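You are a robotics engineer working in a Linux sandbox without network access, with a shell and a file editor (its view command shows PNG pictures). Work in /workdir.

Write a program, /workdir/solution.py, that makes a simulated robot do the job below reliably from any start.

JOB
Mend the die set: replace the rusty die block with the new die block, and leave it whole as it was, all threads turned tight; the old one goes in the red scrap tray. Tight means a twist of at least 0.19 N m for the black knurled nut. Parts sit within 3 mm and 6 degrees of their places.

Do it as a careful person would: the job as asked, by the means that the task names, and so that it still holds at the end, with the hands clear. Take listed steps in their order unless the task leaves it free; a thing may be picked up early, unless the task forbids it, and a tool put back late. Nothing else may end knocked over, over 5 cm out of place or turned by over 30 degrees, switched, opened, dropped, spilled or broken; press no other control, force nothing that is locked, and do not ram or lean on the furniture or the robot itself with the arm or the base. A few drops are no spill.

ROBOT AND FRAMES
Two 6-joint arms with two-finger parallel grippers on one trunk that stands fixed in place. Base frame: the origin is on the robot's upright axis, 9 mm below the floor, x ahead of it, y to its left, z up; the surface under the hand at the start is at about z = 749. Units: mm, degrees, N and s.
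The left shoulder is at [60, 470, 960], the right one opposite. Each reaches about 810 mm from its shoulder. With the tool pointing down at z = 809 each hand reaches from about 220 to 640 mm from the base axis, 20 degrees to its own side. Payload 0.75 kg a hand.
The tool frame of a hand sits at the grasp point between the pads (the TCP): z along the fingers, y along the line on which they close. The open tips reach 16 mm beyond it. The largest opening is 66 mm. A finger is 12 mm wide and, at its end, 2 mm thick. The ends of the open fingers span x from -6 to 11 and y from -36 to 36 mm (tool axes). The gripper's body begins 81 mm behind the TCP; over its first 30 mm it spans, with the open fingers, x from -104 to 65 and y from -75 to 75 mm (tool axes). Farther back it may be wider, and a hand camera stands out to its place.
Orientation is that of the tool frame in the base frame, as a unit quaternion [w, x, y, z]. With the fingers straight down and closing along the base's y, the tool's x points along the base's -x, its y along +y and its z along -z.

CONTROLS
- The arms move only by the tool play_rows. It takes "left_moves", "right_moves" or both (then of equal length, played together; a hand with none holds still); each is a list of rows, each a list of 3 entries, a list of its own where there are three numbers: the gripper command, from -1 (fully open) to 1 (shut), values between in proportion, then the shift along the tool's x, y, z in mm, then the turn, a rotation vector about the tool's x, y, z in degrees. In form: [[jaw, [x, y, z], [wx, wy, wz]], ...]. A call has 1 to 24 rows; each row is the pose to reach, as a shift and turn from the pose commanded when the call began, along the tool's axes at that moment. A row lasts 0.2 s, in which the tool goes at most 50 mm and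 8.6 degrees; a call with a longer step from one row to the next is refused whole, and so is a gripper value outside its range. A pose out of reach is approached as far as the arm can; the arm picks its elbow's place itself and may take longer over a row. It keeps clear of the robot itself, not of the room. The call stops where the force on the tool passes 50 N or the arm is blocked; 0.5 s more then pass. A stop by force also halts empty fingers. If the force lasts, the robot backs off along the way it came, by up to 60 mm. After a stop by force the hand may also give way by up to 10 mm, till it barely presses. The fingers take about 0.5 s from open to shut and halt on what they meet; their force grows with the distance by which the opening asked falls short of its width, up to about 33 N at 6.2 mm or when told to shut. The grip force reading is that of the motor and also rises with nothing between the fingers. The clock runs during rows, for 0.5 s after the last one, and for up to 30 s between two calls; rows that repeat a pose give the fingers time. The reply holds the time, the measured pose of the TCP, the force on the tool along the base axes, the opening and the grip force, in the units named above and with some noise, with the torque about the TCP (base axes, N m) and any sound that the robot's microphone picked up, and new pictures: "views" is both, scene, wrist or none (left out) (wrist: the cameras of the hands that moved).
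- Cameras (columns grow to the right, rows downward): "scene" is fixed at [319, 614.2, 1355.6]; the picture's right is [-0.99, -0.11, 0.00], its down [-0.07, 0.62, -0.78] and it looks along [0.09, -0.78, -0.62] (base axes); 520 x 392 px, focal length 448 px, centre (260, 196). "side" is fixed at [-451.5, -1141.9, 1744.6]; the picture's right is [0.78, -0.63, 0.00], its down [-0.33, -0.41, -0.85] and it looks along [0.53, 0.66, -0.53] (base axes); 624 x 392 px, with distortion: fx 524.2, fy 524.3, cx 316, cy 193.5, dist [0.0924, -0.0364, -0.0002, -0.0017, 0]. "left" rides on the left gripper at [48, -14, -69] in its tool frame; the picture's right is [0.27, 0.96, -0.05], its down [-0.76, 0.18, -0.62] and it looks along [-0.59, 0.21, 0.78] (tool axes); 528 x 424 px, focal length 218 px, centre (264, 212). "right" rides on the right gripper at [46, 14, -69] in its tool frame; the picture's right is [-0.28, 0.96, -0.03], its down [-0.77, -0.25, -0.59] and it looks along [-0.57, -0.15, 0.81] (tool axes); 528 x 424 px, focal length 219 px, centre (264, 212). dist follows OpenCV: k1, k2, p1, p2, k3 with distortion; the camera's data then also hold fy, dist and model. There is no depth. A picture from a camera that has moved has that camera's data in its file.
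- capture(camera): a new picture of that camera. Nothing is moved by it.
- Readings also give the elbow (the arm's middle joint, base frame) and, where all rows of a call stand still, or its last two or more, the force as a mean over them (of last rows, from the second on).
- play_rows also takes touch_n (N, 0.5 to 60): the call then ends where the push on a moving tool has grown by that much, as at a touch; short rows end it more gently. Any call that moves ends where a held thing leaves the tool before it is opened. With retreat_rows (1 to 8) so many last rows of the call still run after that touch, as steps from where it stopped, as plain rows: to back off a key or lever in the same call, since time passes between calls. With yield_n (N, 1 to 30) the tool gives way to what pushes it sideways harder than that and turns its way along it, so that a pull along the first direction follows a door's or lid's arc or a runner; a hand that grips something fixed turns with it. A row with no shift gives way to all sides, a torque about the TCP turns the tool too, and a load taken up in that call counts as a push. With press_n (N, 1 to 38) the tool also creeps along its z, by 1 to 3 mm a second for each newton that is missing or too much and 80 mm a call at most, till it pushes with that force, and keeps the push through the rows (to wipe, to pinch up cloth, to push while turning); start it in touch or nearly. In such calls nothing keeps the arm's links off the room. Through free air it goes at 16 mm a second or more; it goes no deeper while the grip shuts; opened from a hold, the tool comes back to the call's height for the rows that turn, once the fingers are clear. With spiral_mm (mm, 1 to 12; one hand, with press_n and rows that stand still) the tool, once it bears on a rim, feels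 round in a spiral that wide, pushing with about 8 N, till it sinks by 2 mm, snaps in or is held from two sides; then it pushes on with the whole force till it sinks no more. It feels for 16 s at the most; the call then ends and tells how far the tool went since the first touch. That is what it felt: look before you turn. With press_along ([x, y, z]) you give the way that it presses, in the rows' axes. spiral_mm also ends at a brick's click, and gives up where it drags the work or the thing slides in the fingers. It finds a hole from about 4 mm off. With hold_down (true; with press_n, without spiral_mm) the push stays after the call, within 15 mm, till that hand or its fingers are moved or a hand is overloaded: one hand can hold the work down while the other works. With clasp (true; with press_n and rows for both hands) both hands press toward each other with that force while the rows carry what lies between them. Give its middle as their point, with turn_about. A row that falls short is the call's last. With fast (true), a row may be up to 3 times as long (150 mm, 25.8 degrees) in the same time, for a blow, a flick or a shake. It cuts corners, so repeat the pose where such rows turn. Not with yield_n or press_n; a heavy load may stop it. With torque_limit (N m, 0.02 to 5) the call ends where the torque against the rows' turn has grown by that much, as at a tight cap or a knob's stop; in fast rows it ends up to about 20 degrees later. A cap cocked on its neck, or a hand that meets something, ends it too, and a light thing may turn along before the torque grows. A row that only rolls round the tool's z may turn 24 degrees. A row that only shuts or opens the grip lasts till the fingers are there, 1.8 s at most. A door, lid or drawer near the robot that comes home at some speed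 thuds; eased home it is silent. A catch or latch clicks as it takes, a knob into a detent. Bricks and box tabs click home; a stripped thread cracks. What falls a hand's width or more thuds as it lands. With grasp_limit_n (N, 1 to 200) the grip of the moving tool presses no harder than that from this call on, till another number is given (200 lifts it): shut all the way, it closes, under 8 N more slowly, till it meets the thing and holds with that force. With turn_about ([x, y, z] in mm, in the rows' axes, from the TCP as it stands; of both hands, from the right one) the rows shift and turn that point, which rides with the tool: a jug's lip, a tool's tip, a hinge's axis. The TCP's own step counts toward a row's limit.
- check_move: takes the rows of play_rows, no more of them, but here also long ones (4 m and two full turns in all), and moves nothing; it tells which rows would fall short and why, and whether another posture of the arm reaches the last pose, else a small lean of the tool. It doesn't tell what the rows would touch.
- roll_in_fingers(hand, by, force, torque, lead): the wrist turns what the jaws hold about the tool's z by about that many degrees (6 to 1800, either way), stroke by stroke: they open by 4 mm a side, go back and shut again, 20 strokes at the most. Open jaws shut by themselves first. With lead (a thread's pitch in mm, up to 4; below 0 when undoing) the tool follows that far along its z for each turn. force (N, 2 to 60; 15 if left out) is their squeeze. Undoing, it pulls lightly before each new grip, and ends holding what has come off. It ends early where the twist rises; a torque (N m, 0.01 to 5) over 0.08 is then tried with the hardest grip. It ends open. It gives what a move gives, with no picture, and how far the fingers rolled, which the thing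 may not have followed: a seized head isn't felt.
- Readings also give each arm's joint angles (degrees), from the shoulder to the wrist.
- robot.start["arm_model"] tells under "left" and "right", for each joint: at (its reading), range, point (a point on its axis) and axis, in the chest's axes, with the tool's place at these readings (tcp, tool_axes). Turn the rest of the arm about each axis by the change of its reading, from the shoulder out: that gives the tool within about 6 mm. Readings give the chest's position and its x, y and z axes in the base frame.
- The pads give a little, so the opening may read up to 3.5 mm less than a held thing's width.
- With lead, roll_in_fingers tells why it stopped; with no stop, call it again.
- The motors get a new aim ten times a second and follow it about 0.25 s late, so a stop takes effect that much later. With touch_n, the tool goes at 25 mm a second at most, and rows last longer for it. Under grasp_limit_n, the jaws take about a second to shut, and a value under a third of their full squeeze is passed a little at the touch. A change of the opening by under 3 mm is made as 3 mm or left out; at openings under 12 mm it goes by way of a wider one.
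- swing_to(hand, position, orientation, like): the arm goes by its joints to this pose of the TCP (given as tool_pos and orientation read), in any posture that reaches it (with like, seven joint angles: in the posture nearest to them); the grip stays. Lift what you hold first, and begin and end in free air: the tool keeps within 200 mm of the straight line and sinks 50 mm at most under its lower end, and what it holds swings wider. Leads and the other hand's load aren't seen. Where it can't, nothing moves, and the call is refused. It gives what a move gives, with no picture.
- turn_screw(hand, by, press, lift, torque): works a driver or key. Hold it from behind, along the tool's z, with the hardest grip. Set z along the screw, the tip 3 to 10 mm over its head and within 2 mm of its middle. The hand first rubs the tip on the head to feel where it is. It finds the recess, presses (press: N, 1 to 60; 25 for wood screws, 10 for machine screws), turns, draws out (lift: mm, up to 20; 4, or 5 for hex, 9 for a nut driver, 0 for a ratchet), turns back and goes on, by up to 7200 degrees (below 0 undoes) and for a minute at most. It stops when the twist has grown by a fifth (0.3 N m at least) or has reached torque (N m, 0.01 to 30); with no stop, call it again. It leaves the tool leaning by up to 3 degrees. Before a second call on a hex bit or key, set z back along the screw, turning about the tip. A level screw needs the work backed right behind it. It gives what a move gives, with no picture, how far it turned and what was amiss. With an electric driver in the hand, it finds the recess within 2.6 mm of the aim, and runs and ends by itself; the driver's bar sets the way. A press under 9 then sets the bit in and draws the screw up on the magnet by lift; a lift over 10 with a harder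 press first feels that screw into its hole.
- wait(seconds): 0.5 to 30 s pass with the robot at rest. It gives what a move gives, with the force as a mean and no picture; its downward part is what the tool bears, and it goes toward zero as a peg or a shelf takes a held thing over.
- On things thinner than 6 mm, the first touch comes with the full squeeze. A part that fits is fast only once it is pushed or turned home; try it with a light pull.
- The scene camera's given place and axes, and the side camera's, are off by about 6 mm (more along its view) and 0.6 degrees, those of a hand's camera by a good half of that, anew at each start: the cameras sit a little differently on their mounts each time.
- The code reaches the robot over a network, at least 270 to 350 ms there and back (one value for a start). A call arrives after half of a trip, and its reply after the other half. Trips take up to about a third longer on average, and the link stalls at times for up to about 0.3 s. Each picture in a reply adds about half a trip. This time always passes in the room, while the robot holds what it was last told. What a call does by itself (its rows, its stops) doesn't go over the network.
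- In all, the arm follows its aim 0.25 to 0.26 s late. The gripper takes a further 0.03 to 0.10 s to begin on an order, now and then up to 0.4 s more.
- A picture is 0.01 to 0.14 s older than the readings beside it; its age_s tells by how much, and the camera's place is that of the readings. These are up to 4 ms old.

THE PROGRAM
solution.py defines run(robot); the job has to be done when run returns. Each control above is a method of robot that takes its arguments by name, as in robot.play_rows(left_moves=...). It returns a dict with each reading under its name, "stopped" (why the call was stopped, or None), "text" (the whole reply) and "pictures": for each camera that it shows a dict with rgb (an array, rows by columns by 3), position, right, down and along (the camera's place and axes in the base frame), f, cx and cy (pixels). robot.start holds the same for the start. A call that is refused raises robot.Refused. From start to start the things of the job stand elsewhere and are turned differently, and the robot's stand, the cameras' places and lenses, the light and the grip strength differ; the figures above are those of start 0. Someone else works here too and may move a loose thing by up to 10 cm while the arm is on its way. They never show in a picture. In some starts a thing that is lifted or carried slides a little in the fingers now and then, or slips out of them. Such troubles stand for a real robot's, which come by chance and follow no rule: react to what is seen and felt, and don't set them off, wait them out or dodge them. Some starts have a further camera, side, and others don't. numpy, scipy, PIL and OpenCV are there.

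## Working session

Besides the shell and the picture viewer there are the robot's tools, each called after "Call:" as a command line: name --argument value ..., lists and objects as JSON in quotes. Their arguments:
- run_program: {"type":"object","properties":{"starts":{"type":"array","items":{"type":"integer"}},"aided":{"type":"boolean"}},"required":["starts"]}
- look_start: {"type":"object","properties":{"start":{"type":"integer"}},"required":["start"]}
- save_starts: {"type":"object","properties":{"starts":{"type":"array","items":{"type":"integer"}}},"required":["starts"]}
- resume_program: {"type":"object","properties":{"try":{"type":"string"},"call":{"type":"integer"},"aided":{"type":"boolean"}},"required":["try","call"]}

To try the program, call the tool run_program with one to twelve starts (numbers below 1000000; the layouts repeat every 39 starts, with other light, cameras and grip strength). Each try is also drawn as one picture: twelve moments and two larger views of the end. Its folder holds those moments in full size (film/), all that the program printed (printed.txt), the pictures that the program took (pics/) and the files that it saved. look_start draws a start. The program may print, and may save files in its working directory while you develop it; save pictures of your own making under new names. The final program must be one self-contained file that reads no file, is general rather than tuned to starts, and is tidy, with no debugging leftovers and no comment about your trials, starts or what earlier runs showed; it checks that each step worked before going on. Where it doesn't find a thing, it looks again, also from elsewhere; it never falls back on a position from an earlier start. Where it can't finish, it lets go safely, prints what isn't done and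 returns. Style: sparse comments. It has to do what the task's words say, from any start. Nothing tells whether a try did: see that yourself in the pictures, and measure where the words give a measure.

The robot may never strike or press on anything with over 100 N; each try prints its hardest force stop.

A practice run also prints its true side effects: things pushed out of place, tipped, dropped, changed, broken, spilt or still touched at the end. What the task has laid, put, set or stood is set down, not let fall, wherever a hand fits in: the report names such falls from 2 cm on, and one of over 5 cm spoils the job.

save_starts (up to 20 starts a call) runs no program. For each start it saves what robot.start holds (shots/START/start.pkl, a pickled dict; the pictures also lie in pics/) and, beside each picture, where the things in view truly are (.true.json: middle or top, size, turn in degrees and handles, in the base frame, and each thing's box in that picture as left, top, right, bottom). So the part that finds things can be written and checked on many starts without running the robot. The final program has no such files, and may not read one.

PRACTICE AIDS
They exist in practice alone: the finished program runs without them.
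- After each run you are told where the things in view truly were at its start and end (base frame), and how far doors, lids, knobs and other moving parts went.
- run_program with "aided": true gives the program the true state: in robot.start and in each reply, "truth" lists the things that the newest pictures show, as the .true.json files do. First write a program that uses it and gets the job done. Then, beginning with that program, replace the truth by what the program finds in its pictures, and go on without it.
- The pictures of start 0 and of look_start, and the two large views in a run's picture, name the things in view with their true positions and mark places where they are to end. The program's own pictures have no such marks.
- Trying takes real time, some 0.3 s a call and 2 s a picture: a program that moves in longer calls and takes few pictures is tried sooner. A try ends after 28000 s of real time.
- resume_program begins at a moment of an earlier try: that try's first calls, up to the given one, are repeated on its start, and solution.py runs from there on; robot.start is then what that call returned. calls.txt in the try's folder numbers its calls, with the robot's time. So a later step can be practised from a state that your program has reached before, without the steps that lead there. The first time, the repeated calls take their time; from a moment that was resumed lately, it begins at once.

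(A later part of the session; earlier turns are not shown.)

Call:
run_program --starts '[400,401,402,403,404,405,406,407,408,409,410,411]'

```text
start 400: the program ran to its end; ended at 1179 s after 692 calls; force stops 0; side effects: none; picture: runs/040_start400/film.png
truly, at the start (base frame, mm): die set sole middle [366.0, 122.0, 766.0], turned -77.0 degrees; new die block middle [432.0, -184.0, 751.0], turned 161.0 degrees; punch pin middle [342.0, 225.0, 764.0], turned -77.0 degrees; punch pin middle [366.0, 122.0, 764.0], turned -77.0 degrees; punch pin middle [390.0, 19.0, 764.0], turned -77.0 degrees; blue retainer middle [366.0, 122.0, 784.0], turned -77.0 degrees; black knurled nut middle [354.0, 174.0, 796.0], turned -174.0 degrees; black knurled nut middle [378.0, 71.0, 797.0], turned 112.0 degrees; rusty die block middle [366.0, 122.0, 755.0], turned -77.0 degrees; red scrap tray top [393.0, 371.0, 742.0], turned -89.0 degrees; red scrap tray middle [393.0, 371.0, 755.0], turned -89.0 degrees; die set leaflet middle [641.0, 68.0, 871.0], turned -87.0 degrees
truly, at the end (base frame, mm): die set sole middle [366.0, 119.0, 766.0], turned -77.0 degrees; new die block middle [365.0, 119.0, 755.0], turned -77.0 degrees; punch pin middle [341.0, 222.0, 764.0], turned -120.0 degrees; punch pin middle [365.0, 119.0, 764.0], turned -19.0 degrees; punch pin middle [389.0, 16.0, 764.0], turned -13.0 degrees; blue retainer middle [366.0, 120.0, 784.0], turned -77.0 degrees; black knurled nut middle [353.0, 171.0, 795.0], turned 105.0 degrees; black knurled nut middle [378.0, 68.0, 795.0], turned 90.0 degrees; rusty die block middle [394.0, 366.0, 750.0], turned 1.0 degrees; red scrap tray top [393.0, 370.0, 742.0], turned -89.0 degrees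; red scrap tray middle [393.0, 370.0, 755.0], turned -89.0 degrees; spares board middle [529.0, -343.0, 749.0], turned -112.0 degrees
The die set is mended, and the rusty die block is in the scrap tray.

start 401: the program ran to its end; ended at 1126 s after 706 calls; force stops 0; side effects: none; picture: runs/040_start401/film.png
truly, at the start (base frame, mm): die set sole middle [471.0, -155.0, 776.0], turned -167.0 degrees; new die block middle [495.0, -456.0, 767.0], turned 5.0 degrees; punch pin middle [370.0, -178.0, 774.0], turned -167.0 degrees; blue retainer middle [471.0, -155.0, 793.0], turned -167.0 degrees; black knurled nut middle [522.0, -143.0, 805.0], turned -167.0 degrees; black knurled nut middle [421.0, -166.0, 805.0], turned -88.0 degrees; rusty die block middle [471.0, -155.0, 766.0], turned -167.0 degrees; red scrap tray top [599.0, 126.0, 753.0], turned -95.0 degrees; die set leaflet middle [736.0, -199.0, 882.0], turned -100.0 degrees; red scrap tray middle [599.0, 126.0, 766.0], turned -95.0 degrees
truly, at the end (base frame, mm): die set sole middle [473.0, -163.0, 776.0], turned -167.0 degrees; new die block middle [474.0, -163.0, 766.0], turned -167.0 degrees; punch pin middle [373.0, -187.0, 774.0], turned 101.0 degrees; blue retainer middle [474.0, -162.0, 793.0], turned -167.0 degrees; black knurled nut middle [524.0, -151.0, 805.0], turned 15.0 degrees; black knurled nut middle [423.0, -174.0, 805.0], turned 90.0 degrees; rusty die block middle [600.0, 123.0, 760.0], turned 175.0 degrees; red scrap tray top [599.0, 126.0, 753.0], turned -95.0 degrees; spares board middle [512.0, -526.0, 759.0], turned -112.0 degrees
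The die set is mended, and the rusty die block is in the scrap tray.

start 402: the program ran to its end; ended at 1084 s after 640 calls; force stops 0; side effects: none; picture: runs/040_start402/film.png
truly, at the start (base frame, mm): die set sole middle [491.0, -71.0, 775.0], turned -85.0 degrees; new die block middle [470.0, -276.0, 767.0], turned -175.0 degrees; punch pin middle [481.0, 39.0, 773.0], turned -85.0 degrees; punch pin middle [491.0, -71.0, 773.0], turned -85.0 degrees; punch pin middle [501.0, -181.0, 773.0], turned -85.0 degrees; blue retainer middle [491.0, -71.0, 793.0], turned -85.0 degrees; black knurled nut middle [486.0, -16.0, 806.0], turned -85.0 degrees; black knurled nut middle [496.0, -126.0, 806.0], turned -85.0 degrees; rusty die block middle [491.0, -71.0, 764.0], turned -85.0 degrees; red scrap tray top [382.0, 322.0, 750.0], turned -78.0 degrees; red scrap tray middle [382.0, 322.0, 764.0], turned -78.0 degrees; spares board middle [471.0, -358.0, 757.0], turned -85.0 degrees
truly, at the end (base frame, mm): die set sole middle [490.0, -71.0, 775.0], turned -84.0 degrees; new die block middle [490.0, -71.0, 764.0], turned -84.0 degrees; punch pin middle [478.0, 39.0, 773.0], turned -92.0 degrees; punch pin middle [490.0, -70.0, 773.0], turned -136.0 degrees; punch pin middle [501.0, -180.0, 773.0], turned -88.0 degrees; blue retainer middle [490.0, -70.0, 793.0], turned -84.0 degrees; black knurled nut middle [484.0, -16.0, 806.0], turned -172.0 degrees; black knurled nut middle [495.0, -125.0, 806.0], turned -175.0 degrees; rusty die block middle [383.0, 316.0, 758.0], turned -169.0 degrees; red scrap tray top [382.0, 322.0, 750.0], turned -78.0 degrees; red scrap tray middle [382.0, 322.0, 764.0], turned -78.0 degrees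; spares board middle [471.0, -358.0, 757.0], turned -85.0 degrees
The die set is mended, and the rusty die block is in the scrap tray.

start 403: the program ran to its end; ended at 1139 s after 688 calls; force stops 0; side effects: none; picture: runs/040_start403/film.png
truly, at the start (base frame, mm): die set sole middle [372.0, -103.0, 769.0], turned -81.0 degrees; new die block middle [505.0, -433.0, 760.0], turned -17.0 degrees; punch pin middle [388.0, -204.0, 767.0], turned -81.0 degrees; blue retainer middle [372.0, -103.0, 786.0], turned -81.0 degrees; black knurled nut middle [363.0, -52.0, 797.0], turned -81.0 degrees; black knurled nut middle [380.0, -154.0, 798.0], turned -37.0 degrees; rusty die block middle [372.0, -103.0, 759.0], turned -81.0 degrees; red scrap tray top [505.0, 260.0, 746.0], turned -107.0 degrees; spares board middle [454.0, -465.0, 752.0], turned -88.0 degrees; die set leaflet middle [704.0, -121.0, 875.0], turned -89.0 degrees; red scrap tray middle [505.0, 260.0, 759.0], turned -107.0 degrees
truly, at the end (base frame, mm): die set sole middle [371.0, -106.0, 769.0], turned -76.0 degrees; new die block middle [371.0, -106.0, 759.0], turned -76.0 degrees; punch pin middle [371.0, -106.0, 767.0], turned -89.0 degrees; punch pin middle [396.0, -205.0, 767.0], turned -72.0 degrees; blue retainer middle [371.0, -105.0, 786.0], turned -76.0 degrees; black knurled nut middle [359.0, -56.0, 797.0], turned -179.0 degrees; black knurled nut middle [383.0, -155.0, 797.0], turned -16.0 degrees; rusty die block middle [504.0, 259.0, 753.0], turned -17.0 degrees; red scrap tray top [505.0, 260.0, 746.0], turned -107.0 degrees; spares board middle [454.0, -465.0, 752.0], turned -88.0 degrees; red scrap tray middle [505.0, 260.0, 759.0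], turned -107.0 degrees
The die set is mended, and the rusty die block is in the scrap tray.

start 404: the program ran to its end; ended at 1211 s after 725 calls; force stops 0; side effects: none; picture: runs/040_start404/film.png
truly, at the start (base frame, mm): die set sole middle [395.0, 36.0, 775.0], turned -99.0 degrees; new die block middle [484.0, -288.0, 767.0], turned -37.0 degrees; punch pin middle [411.0, 140.0, 773.0], turned -99.0 degrees; blue retainer middle [395.0, 36.0, 793.0], turned -99.0 degrees; black knurled nut middle [403.0, 88.0, 806.0], turned 56.0 degrees; black knurled nut middle [388.0, -15.0, 804.0], turned -99.0 degrees; rusty die block middle [395.0, 36.0, 765.0], turned -99.0 degrees; red scrap tray top [440.0, 288.0, 752.0], turned -92.0 degrees; red scrap tray middle [440.0, 288.0, 765.0], turned -92.0 degrees; spares board middle [419.0, -314.0, 758.0], turned -85.0 degrees
truly, at the end (base frame, mm): die set sole middle [398.0, 40.0, 775.0], turned -96.0 degrees; new die block middle [398.0, 39.0, 765.0], turned -96.0 degrees; punch pin middle [409.0, 143.0, 773.0], turned -60.0 degrees; blue retainer middle [398.0, 40.0, 793.0], turned -96.0 degrees; black knurled nut middle [403.0, 91.0, 804.0], turned -49.0 degrees; black knurled nut middle [392.0, -12.0, 804.0], turned 179.0 degrees; rusty die block middle [445.0, 285.0, 759.0], turned -2.0 degrees; red scrap tray top [440.0, 288.0, 752.0], turned -92.0 degrees; spares board middle [420.0, -314.0, 758.0], turned -85.0 degrees; red scrap tray middle [440.0, 288.0, 765.0], turned -92.0 degrees
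The die set is mended, and the rusty die block is in the scrap tray.

start 405: the program ran to its end; ended at 1148 s after 707 calls; force stops 0; side effects: none; picture: runs/040_start405/film.png
truly, at the start (base frame, mm): die set sole middle [441.0, 32.0, 763.0], turned -122.0 degrees; new die block middle [426.0, -233.0, 743.0], turned -175.0 degrees; punch pin middle [385.0, -56.0, 761.0], turned -122.0 degrees; blue retainer middle [441.0, 32.0, 780.0], turned -122.0 degrees; black knurled nut middle [468.0, 76.0, 792.0], turned 94.0 degrees; black knurled nut middle [413.0, -12.0, 792.0], turned -122.0 degrees; rusty die block middle [441.0, 32.0, 753.0], turned -122.0 degrees; red scrap tray top [422.0, 352.0, 740.0], turned -102.0 degrees; red scrap tray middle [422.0, 352.0, 753.0], turned -102.0 degrees; die set leaflet middle [705.0, -67.0, 868.0], turned -91.0 degrees; spares board middle [367.0, -437.0, 746.0], turned -112.0 degrees
truly, at the end (base frame, mm): die set sole middle [442.0, 31.0, 763.0], turned -122.0 degrees; new die block middle [442.0, 30.0, 753.0], turned -122.0 degrees; punch pin middle [387.0, -59.0, 761.0], turned -122.0 degrees; blue retainer middle [442.0, 31.0, 780.0], turned -122.0 degrees; black knurled nut middle [469.0, 75.0, 792.0], turned 48.0 degrees; black knurled nut middle [414.0, -13.0, 792.0], turned 150.0 degrees; rusty die block middle [424.0, 347.0, 747.0], turned -12.0 degrees; red scrap tray top [422.0, 352.0, 740.0], turned -102.0 degrees; spares board middle [367.0, -437.0, 746.0], turned -112.0 degrees; red scrap tray middle [422.0, 352.0, 753.0], turned -102.0 degrees
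The die set is mended, and the rusty die block is in the scrap tray.

start 406: the program ran to its end; ended at 401 s after 216 calls; force stops 0; side effects: none; picture: runs/040_start406/film.png
truly, at the start (base frame, mm): die set sole middle [415.0, -47.0, 762.0], turned -46.0 degrees; new die block middle [400.0, -312.0, 754.0], turned 48.0 degrees; blue retainer middle [415.0, -47.0, 779.0], turned -46.0 degrees; black knurled nut middle [380.0, -10.0, 790.0], turned 62.0 degrees; black knurled nut middle [451.0, -84.0, 791.0], turned -128.0 degrees; rusty die block middle [415.0, -47.0, 752.0], turned -46.0 degrees; red scrap tray top [408.0, 251.0, 739.0], turned -99.0 degrees; red scrap tray middle [408.0, 251.0, 752.0], turned -99.0 degrees; spares board middle [460.0, -353.0, 745.0], turned -90.0 degrees; die set leaflet middle [660.0, 55.0, 868.0], turned -95.0 degrees
truly, at the end (base frame, mm): die set sole middle [374.0, -78.0, 762.0], turned -34.0 degrees; new die block middle [400.0, -312.0, 754.0], turned 48.0 degrees; punch pin middle [374.0, -79.0, 760.0], turned -34.0 degrees; punch pin middle [458.0, -135.0, 760.0], turned -34.0 degrees; blue retainer middle [374.0, -78.0, 779.0], turned -34.0 degrees; black knurled nut middle [340.0, -143.0, 742.0], turned -144.0 degrees; black knurled nut middle [394.0, -187.0, 742.0], turned 29.0 degrees; rusty die block middle [374.0, -78.0, 752.0], turned -34.0 degrees; red scrap tray top [408.0, 251.0, 739.0], turned -99.0 degrees; spares board middle [460.0, -353.0, 745.0], turned -90.0 degrees; red scrap tray middle [408.0, 251.0, 752.0], turned -99.0 degrees
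Stopped because the hand did not get over the retainer. Not done: take the die set apart; fit the new die block; move the punch pins over; fit the retainer; screw the nuts on; put the rusty die block in the scrap tray; slide the die set back.

start 407: the program ran to its end; ended at 1140 s after 687 calls; force stops 0; side effects: none; picture: runs/040_start407/film.png
truly, at the start (base frame, mm): die set sole middle [456.0, -34.0, 759.0], turned -95.0 degrees; new die block middle [424.0, -247.0, 752.0], turned 12.0 degrees; punch pin middle [466.0, 67.0, 757.0], turned -95.0 degrees; punch pin middle [456.0, -34.0, 757.0], turned -95.0 degrees; punch pin middle [447.0, -135.0, 757.0], turned -95.0 degrees; blue retainer middle [456.0, -34.0, 776.0], turned -95.0 degrees; black knurled nut middle [461.0, 16.0, 789.0], turned -6.0 degrees; black knurled nut middle [452.0, -85.0, 787.0], turned -95.0 degrees; rusty die block middle [456.0, -34.0, 749.0], turned -95.0 degrees; red scrap tray top [468.0, 299.0, 737.0], turned -81.0 degrees; red scrap tray middle [468.0, 299.0, 749.0], turned -81.0 degrees; spares board middle [495.0, -326.0, 743.0], turned -91.0 degrees; die set leaflet middle [740.0, 60.0, 865.0], turned -89.0 degrees
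truly, at the end (base frame, mm): die set sole middle [456.0, -29.0, 759.0], turned -94.0 degrees; new die block middle [456.0, -29.0, 749.0], turned -94.0 degrees; punch pin middle [463.0, 73.0, 757.0], turned -80.0 degrees; punch pin middle [456.0, -28.0, 757.0], turned -81.0 degrees; punch pin middle [448.0, -130.0, 757.0], turned -103.0 degrees; blue retainer middle [456.0, -29.0, 776.0], turned -94.0 degrees; black knurled nut middle [460.0, 22.0, 787.0], turned 43.0 degrees; black knurled nut middle [453.0, -79.0, 787.0], turned 170.0 degrees; rusty die block middle [468.0, 298.0, 744.0], turned -171.0 degrees; red scrap tray top [468.0, 299.0, 737.0], turned -81.0 degrees; red scrap tray middle [468.0, 299.0, 749.0], turned -81.0 degrees; spares board middle [495.0, -326.0, 743.0], turned -91.0 degrees
The die set is mended, and the rusty die block is in the scrap tray.

start 408: the program ran to its end; ended at 1130 s after 693 calls; force stops 0; side effects: none; picture: runs/040_start408/film.png
truly, at the start (base frame, mm): die set sole middle [371.0, -17.0, 776.0], turned -104.0 degrees; new die block middle [397.0, -332.0, 767.0], turned 149.0 degrees; punch pin middle [399.0, 93.0, 774.0], turned -104.0 degrees; punch pin middle [371.0, -17.0, 774.0], turned -104.0 degrees; punch pin middle [344.0, -128.0, 774.0], turned -104.0 degrees; blue retainer middle [371.0, -17.0, 795.0], turned -104.0 degrees; black knurled nut middle [385.0, 38.0, 809.0], turned -60.0 degrees; black knurled nut middle [358.0, -73.0, 810.0], turned -139.0 degrees; rusty die block middle [371.0, -17.0, 765.0], turned -104.0 degrees; red scrap tray top [541.0, 238.0, 751.0], turned -99.0 degrees; red scrap tray middle [541.0, 238.0, 765.0], turned -99.0 degrees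; die set leaflet middle [661.0, -169.0, 879.0], turned -94.0 degrees; spares board middle [334.0, -397.0, 758.0], turned -96.0 degrees
truly, at the end (base frame, mm): die set sole middle [369.0, -17.0, 776.0], turned -105.0 degrees; new die block middle [369.0, -17.0, 765.0], turned -105.0 degrees; punch pin middle [339.0, -127.0, 774.0], turned -108.0 degrees; blue retainer middle [369.0, -16.0, 795.0], turned -105.0 degrees; black knurled nut middle [384.0, 38.0, 808.0], turned -65.0 degrees; black knurled nut middle [354.0, -72.0, 808.0], turned -150.0 degrees; rusty die block middle [541.0, 236.0, 759.0], turned -9.0 degrees; red scrap tray top [541.0, 238.0, 751.0], turned -99.0 degrees; spares board middle [334.0, -397.0, 758.0], turned -96.0 degrees; red scrap tray middle [541.0, 238.0, 765.0], turned -99.0 degrees
The die set is mended, and the rusty die block is in the scrap tray.

start 409: the program ran to its end; ended at 1081 s after 633 calls; force stops 0; side effects: none; picture: runs/040_start409/film.png
truly, at the start (base frame, mm): die set sole middle [415.0, -158.0, 762.0], turned -122.0 degrees; new die block middle [335.0, -404.0, 755.0], turned 175.0 degrees; punch pin middle [415.0, -158.0, 760.0], turned -122.0 degrees; blue retainer middle [415.0, -158.0, 780.0], turned -122.0 degrees; black knurled nut middle [443.0, -114.0, 792.0], turned -124.0 degrees; black knurled nut middle [387.0, -202.0, 793.0], turned -56.0 degrees; rusty die block middle [415.0, -158.0, 752.0], turned -122.0 degrees; red scrap tray top [444.0, 220.0, 739.0], turned -84.0 degrees; red scrap tray middle [444.0, 220.0, 752.0], turned -84.0 degrees; spares board middle [415.0, -493.0, 746.0], turned -87.0 degrees; die set leaflet middle [702.0, -104.0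, 868.0], turned -90.0 degrees
truly, at the end (base frame, mm): die set sole middle [417.0, -158.0, 762.0], turned -123.0 degrees; new die block middle [417.0, -159.0, 752.0], turned -123.0 degrees; punch pin middle [417.0, -158.0, 760.0], turned -109.0 degrees; punch pin middle [361.0, -246.0, 760.0], turned -108.0 degrees; blue retainer middle [417.0, -158.0, 780.0], turned -123.0 degrees; black knurled nut middle [445.0, -115.0, 791.0], turned 29.0 degrees; black knurled nut middle [389.0, -202.0, 791.0], turned 104.0 degrees; rusty die block middle [445.0, 217.0, 746.0], turned -174.0 degrees; red scrap tray top [444.0, 220.0, 739.0], turned -84.0 degrees; spares board middle [415.0, -493.0, 746.0], turned -87.0 degrees; red scrap tray middle [444.0, 220.0, 752.0], turned -84.0 degrees
The die set is mended, and the rusty die block is in the scrap tray.

start 410: the program ran to its end; ended at 952 s after 555 calls; force stops 0; side effects: none; picture: runs/040_start410/film.png
truly, at the start (base frame, mm): die set sole middle [280.0, -21.0, 771.0], turned -94.0 degrees; new die block middle [503.0, -225.0, 751.0], turned -79.0 degrees; blue retainer middle [280.0, -21.0, 789.0], turned -94.0 degrees; black knurled nut middle [284.0, 31.0, 801.0], turned 147.0 degrees; black knurled nut middle [277.0, -73.0, 800.0], turned -94.0 degrees; rusty die block middle [280.0, -21.0, 761.0], turned -94.0 degrees; red scrap tray top [417.0, 275.0, 748.0], turned -82.0 degrees; red scrap tray middle [417.0, 275.0, 761.0], turned -82.0 degrees; die set leaflet middle [655.0, -43.0, 877.0], turned -91.0 degrees; spares board middle [411.0, -389.0, 754.0], turned -146.0 degrees
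truly, at the end (base frame, mm): die set sole middle [278.0, -24.0, 771.0], turned -96.0 degrees; new die block middle [278.0, -24.0, 761.0], turned -96.0 degrees; blue retainer middle [278.0, -24.0, 789.0], turned -96.0 degrees; black knurled nut middle [283.0, 28.0, 800.0], turned 133.0 degrees; black knurled nut middle [273.0, -75.0, 800.0], turned -106.0 degrees; rusty die block middle [419.0, 272.0, 755.0], turned -172.0 degrees; red scrap tray top [417.0, 275.0, 748.0], turned -82.0 degrees; spares board middle [411.0, -389.0, 754.0], turned -146.0 degrees; red scrap tray middle [417.0, 275.0, 761.0], turned -82.0 degrees
The die set is mended, and the rusty die block is in the scrap tray.

start 411: the program ran to its end; ended at 1076 s after 613 calls; force stops 0; side effects: none; picture: runs/040_start411/film.png
truly, at the start (base frame, mm): die set sole middle [463.0, 32.0, 768.0], turned -136.0 degrees; new die block middle [512.0, -293.0, 761.0], turned -157.0 degrees; punch pin middle [535.0, 101.0, 766.0], turned -136.0 degrees; punch pin middle [463.0, 32.0, 766.0], turned -136.0 degrees; punch pin middle [391.0, -37.0, 766.0], turned -136.0 degrees; blue retainer middle [463.0, 32.0, 784.0], turned -136.0 degrees; black knurled nut middle [499.0, 66.0, 796.0], turned -69.0 degrees; black knurled nut middle [427.0, -3.0, 795.0], turned -56.0 degrees; rusty die block middle [463.0, 32.0, 758.0], turned -136.0 degrees; red scrap tray top [476.0, 339.0, 745.0], turned -84.0 degrees; red scrap tray middle [476.0, 339.0, 758.0], turned -84.0 degrees; spares board middle [527.0, -312.0, 751.0], turned -80.0 degrees; die set leaflet middle [750.0, 31.0, 874.0], turned -81.0 degrees
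truly, at the end (base frame, mm): die set sole middle [462.0, 33.0, 768.0], turned -136.0 degrees; new die block middle [462.0, 33.0, 758.0], turned -136.0 degrees; punch pin middle [534.0, 103.0, 766.0], turned -167.0 degrees; punch pin middle [462.0, 33.0, 766.0], turned 179.0 degrees; punch pin middle [391.0, -37.0, 766.0], turned -170.0 degrees; blue retainer middle [462.0, 33.0, 784.0], turned -135.0 degrees; black knurled nut middle [498.0, 68.0, 795.0], turned -19.0 degrees; black knurled nut middle [426.0, -2.0, 795.0], turned -52.0 degrees; rusty die block middle [478.0, 336.0, 752.0], turned -174.0 degrees; red scrap tray top [476.0, 340.0, 745.0], turned -84.0 degrees; red scrap tray middle [476.0, 340.0, 758.0], turned -84.0 degrees; spares board middle [527.0, -312.0, 751.0], turned -80.0 degrees
The die set is mended, and the rusty die block is in the scrap tray.
```

View /workdir/runs/040_start406/film.png

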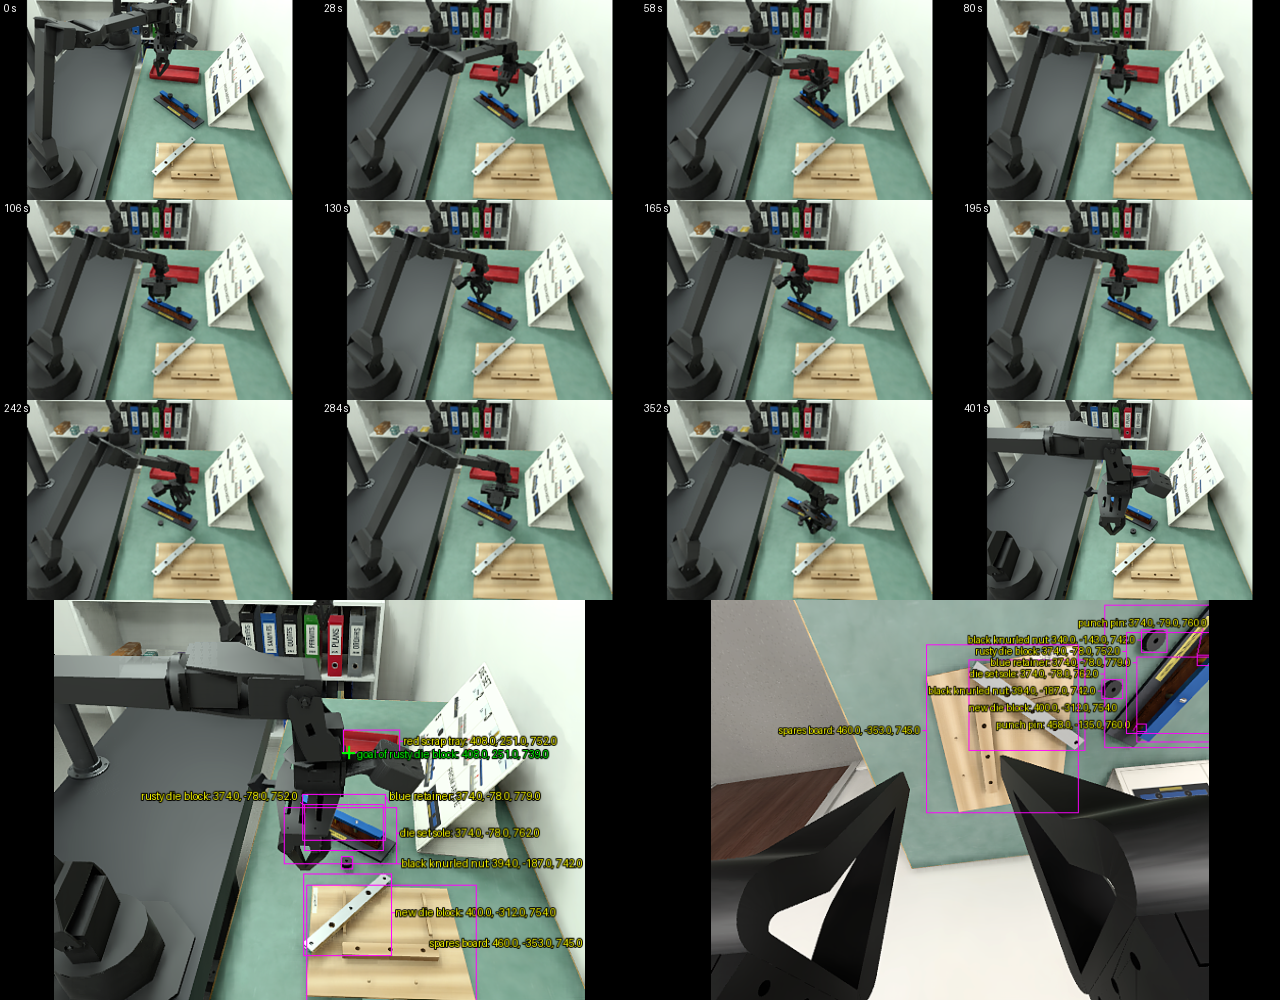

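```bash
cd /workdir && cp solution.py dev/built_040.txt && tail -60 runs/040_start406/calls.txt | cut -c1-220; ls runs/040_start406/pics | tail -20; grep -n "did not get over" dev/*.py
```

```text
157 288.2 s play_rows
158 289.8 s play_rows
159 293.5 s play_rows
160 294.8 s play_rows
161 295.8 s play_rows
162 297.5 s play_rows
163 301.1 s play_rows
164 301.4 s capture
165 302.9 s play_rows
166 304.1 s play_rows
167 305.7 s play_rows
168 309.3 s play_rows
169 310.5 s play_rows
170 311.6 s play_rows
171 313.2 s play_rows
172 317.0 s play_rows
173 317.3 s capture
174 318.7 s play_rows
175 320.4 s play_rows
176 324.0 s play_rows
177 325.1 s play_rows
178 326.2 s play_rows
179 327.8 s play_rows
180 331.5 s play_rows
181 331.8 s capture
182 333.2 s play_rows
183 334.5 s play_rows
184 336.1 s play_rows
185 339.8 s play_rows
186 340.9 s play_rows
187 342.0 s play_rows
188 343.6 s play_rows
189 348.6 s play_rows
190 350.3 s play_rows
191 352.2 s play_rows
192 353.3 s play_rows
193 354.7 s play_rows
194 356.4 s play_rows
195 357.8 s play_rows
196 361.1 s play_rows
197 362.3 s play_rows
198 362.6 s capture
199 364.1 s play_rows
200 369.6 s play_rows
201 370.7 s play_rows
202 372.0 s play_rows
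203 372.3 s capture
204 373.7 s play_rows
205 379.4 s play_rows
206 380.6 s play_rows
207 380.9 s capture
208 382.4 s play_rows
209 388.1 s play_rows
210 389.3 s play_rows
211 389.7 s capture
212 390.9 s play_rows
213 392.3 s play_rows
214 394.0 s play_rows
215 399.6 s play_rows
216 401.1 s play_rows
161_right.json
161_right.png
170_right.json
170_right.png
184_right.json
184_right.png
196_right.json
196_right.png
205_right.json
205_right.png
214_right.json
214_right.png
233_right.json
233_right.png
239_right.json
239_right.png
243_right.json
243_right.png
247_right.json
247_right.png
dev/p6_job.py:235:        raise Failure(f"the hand did not get over the {part.name}")
```

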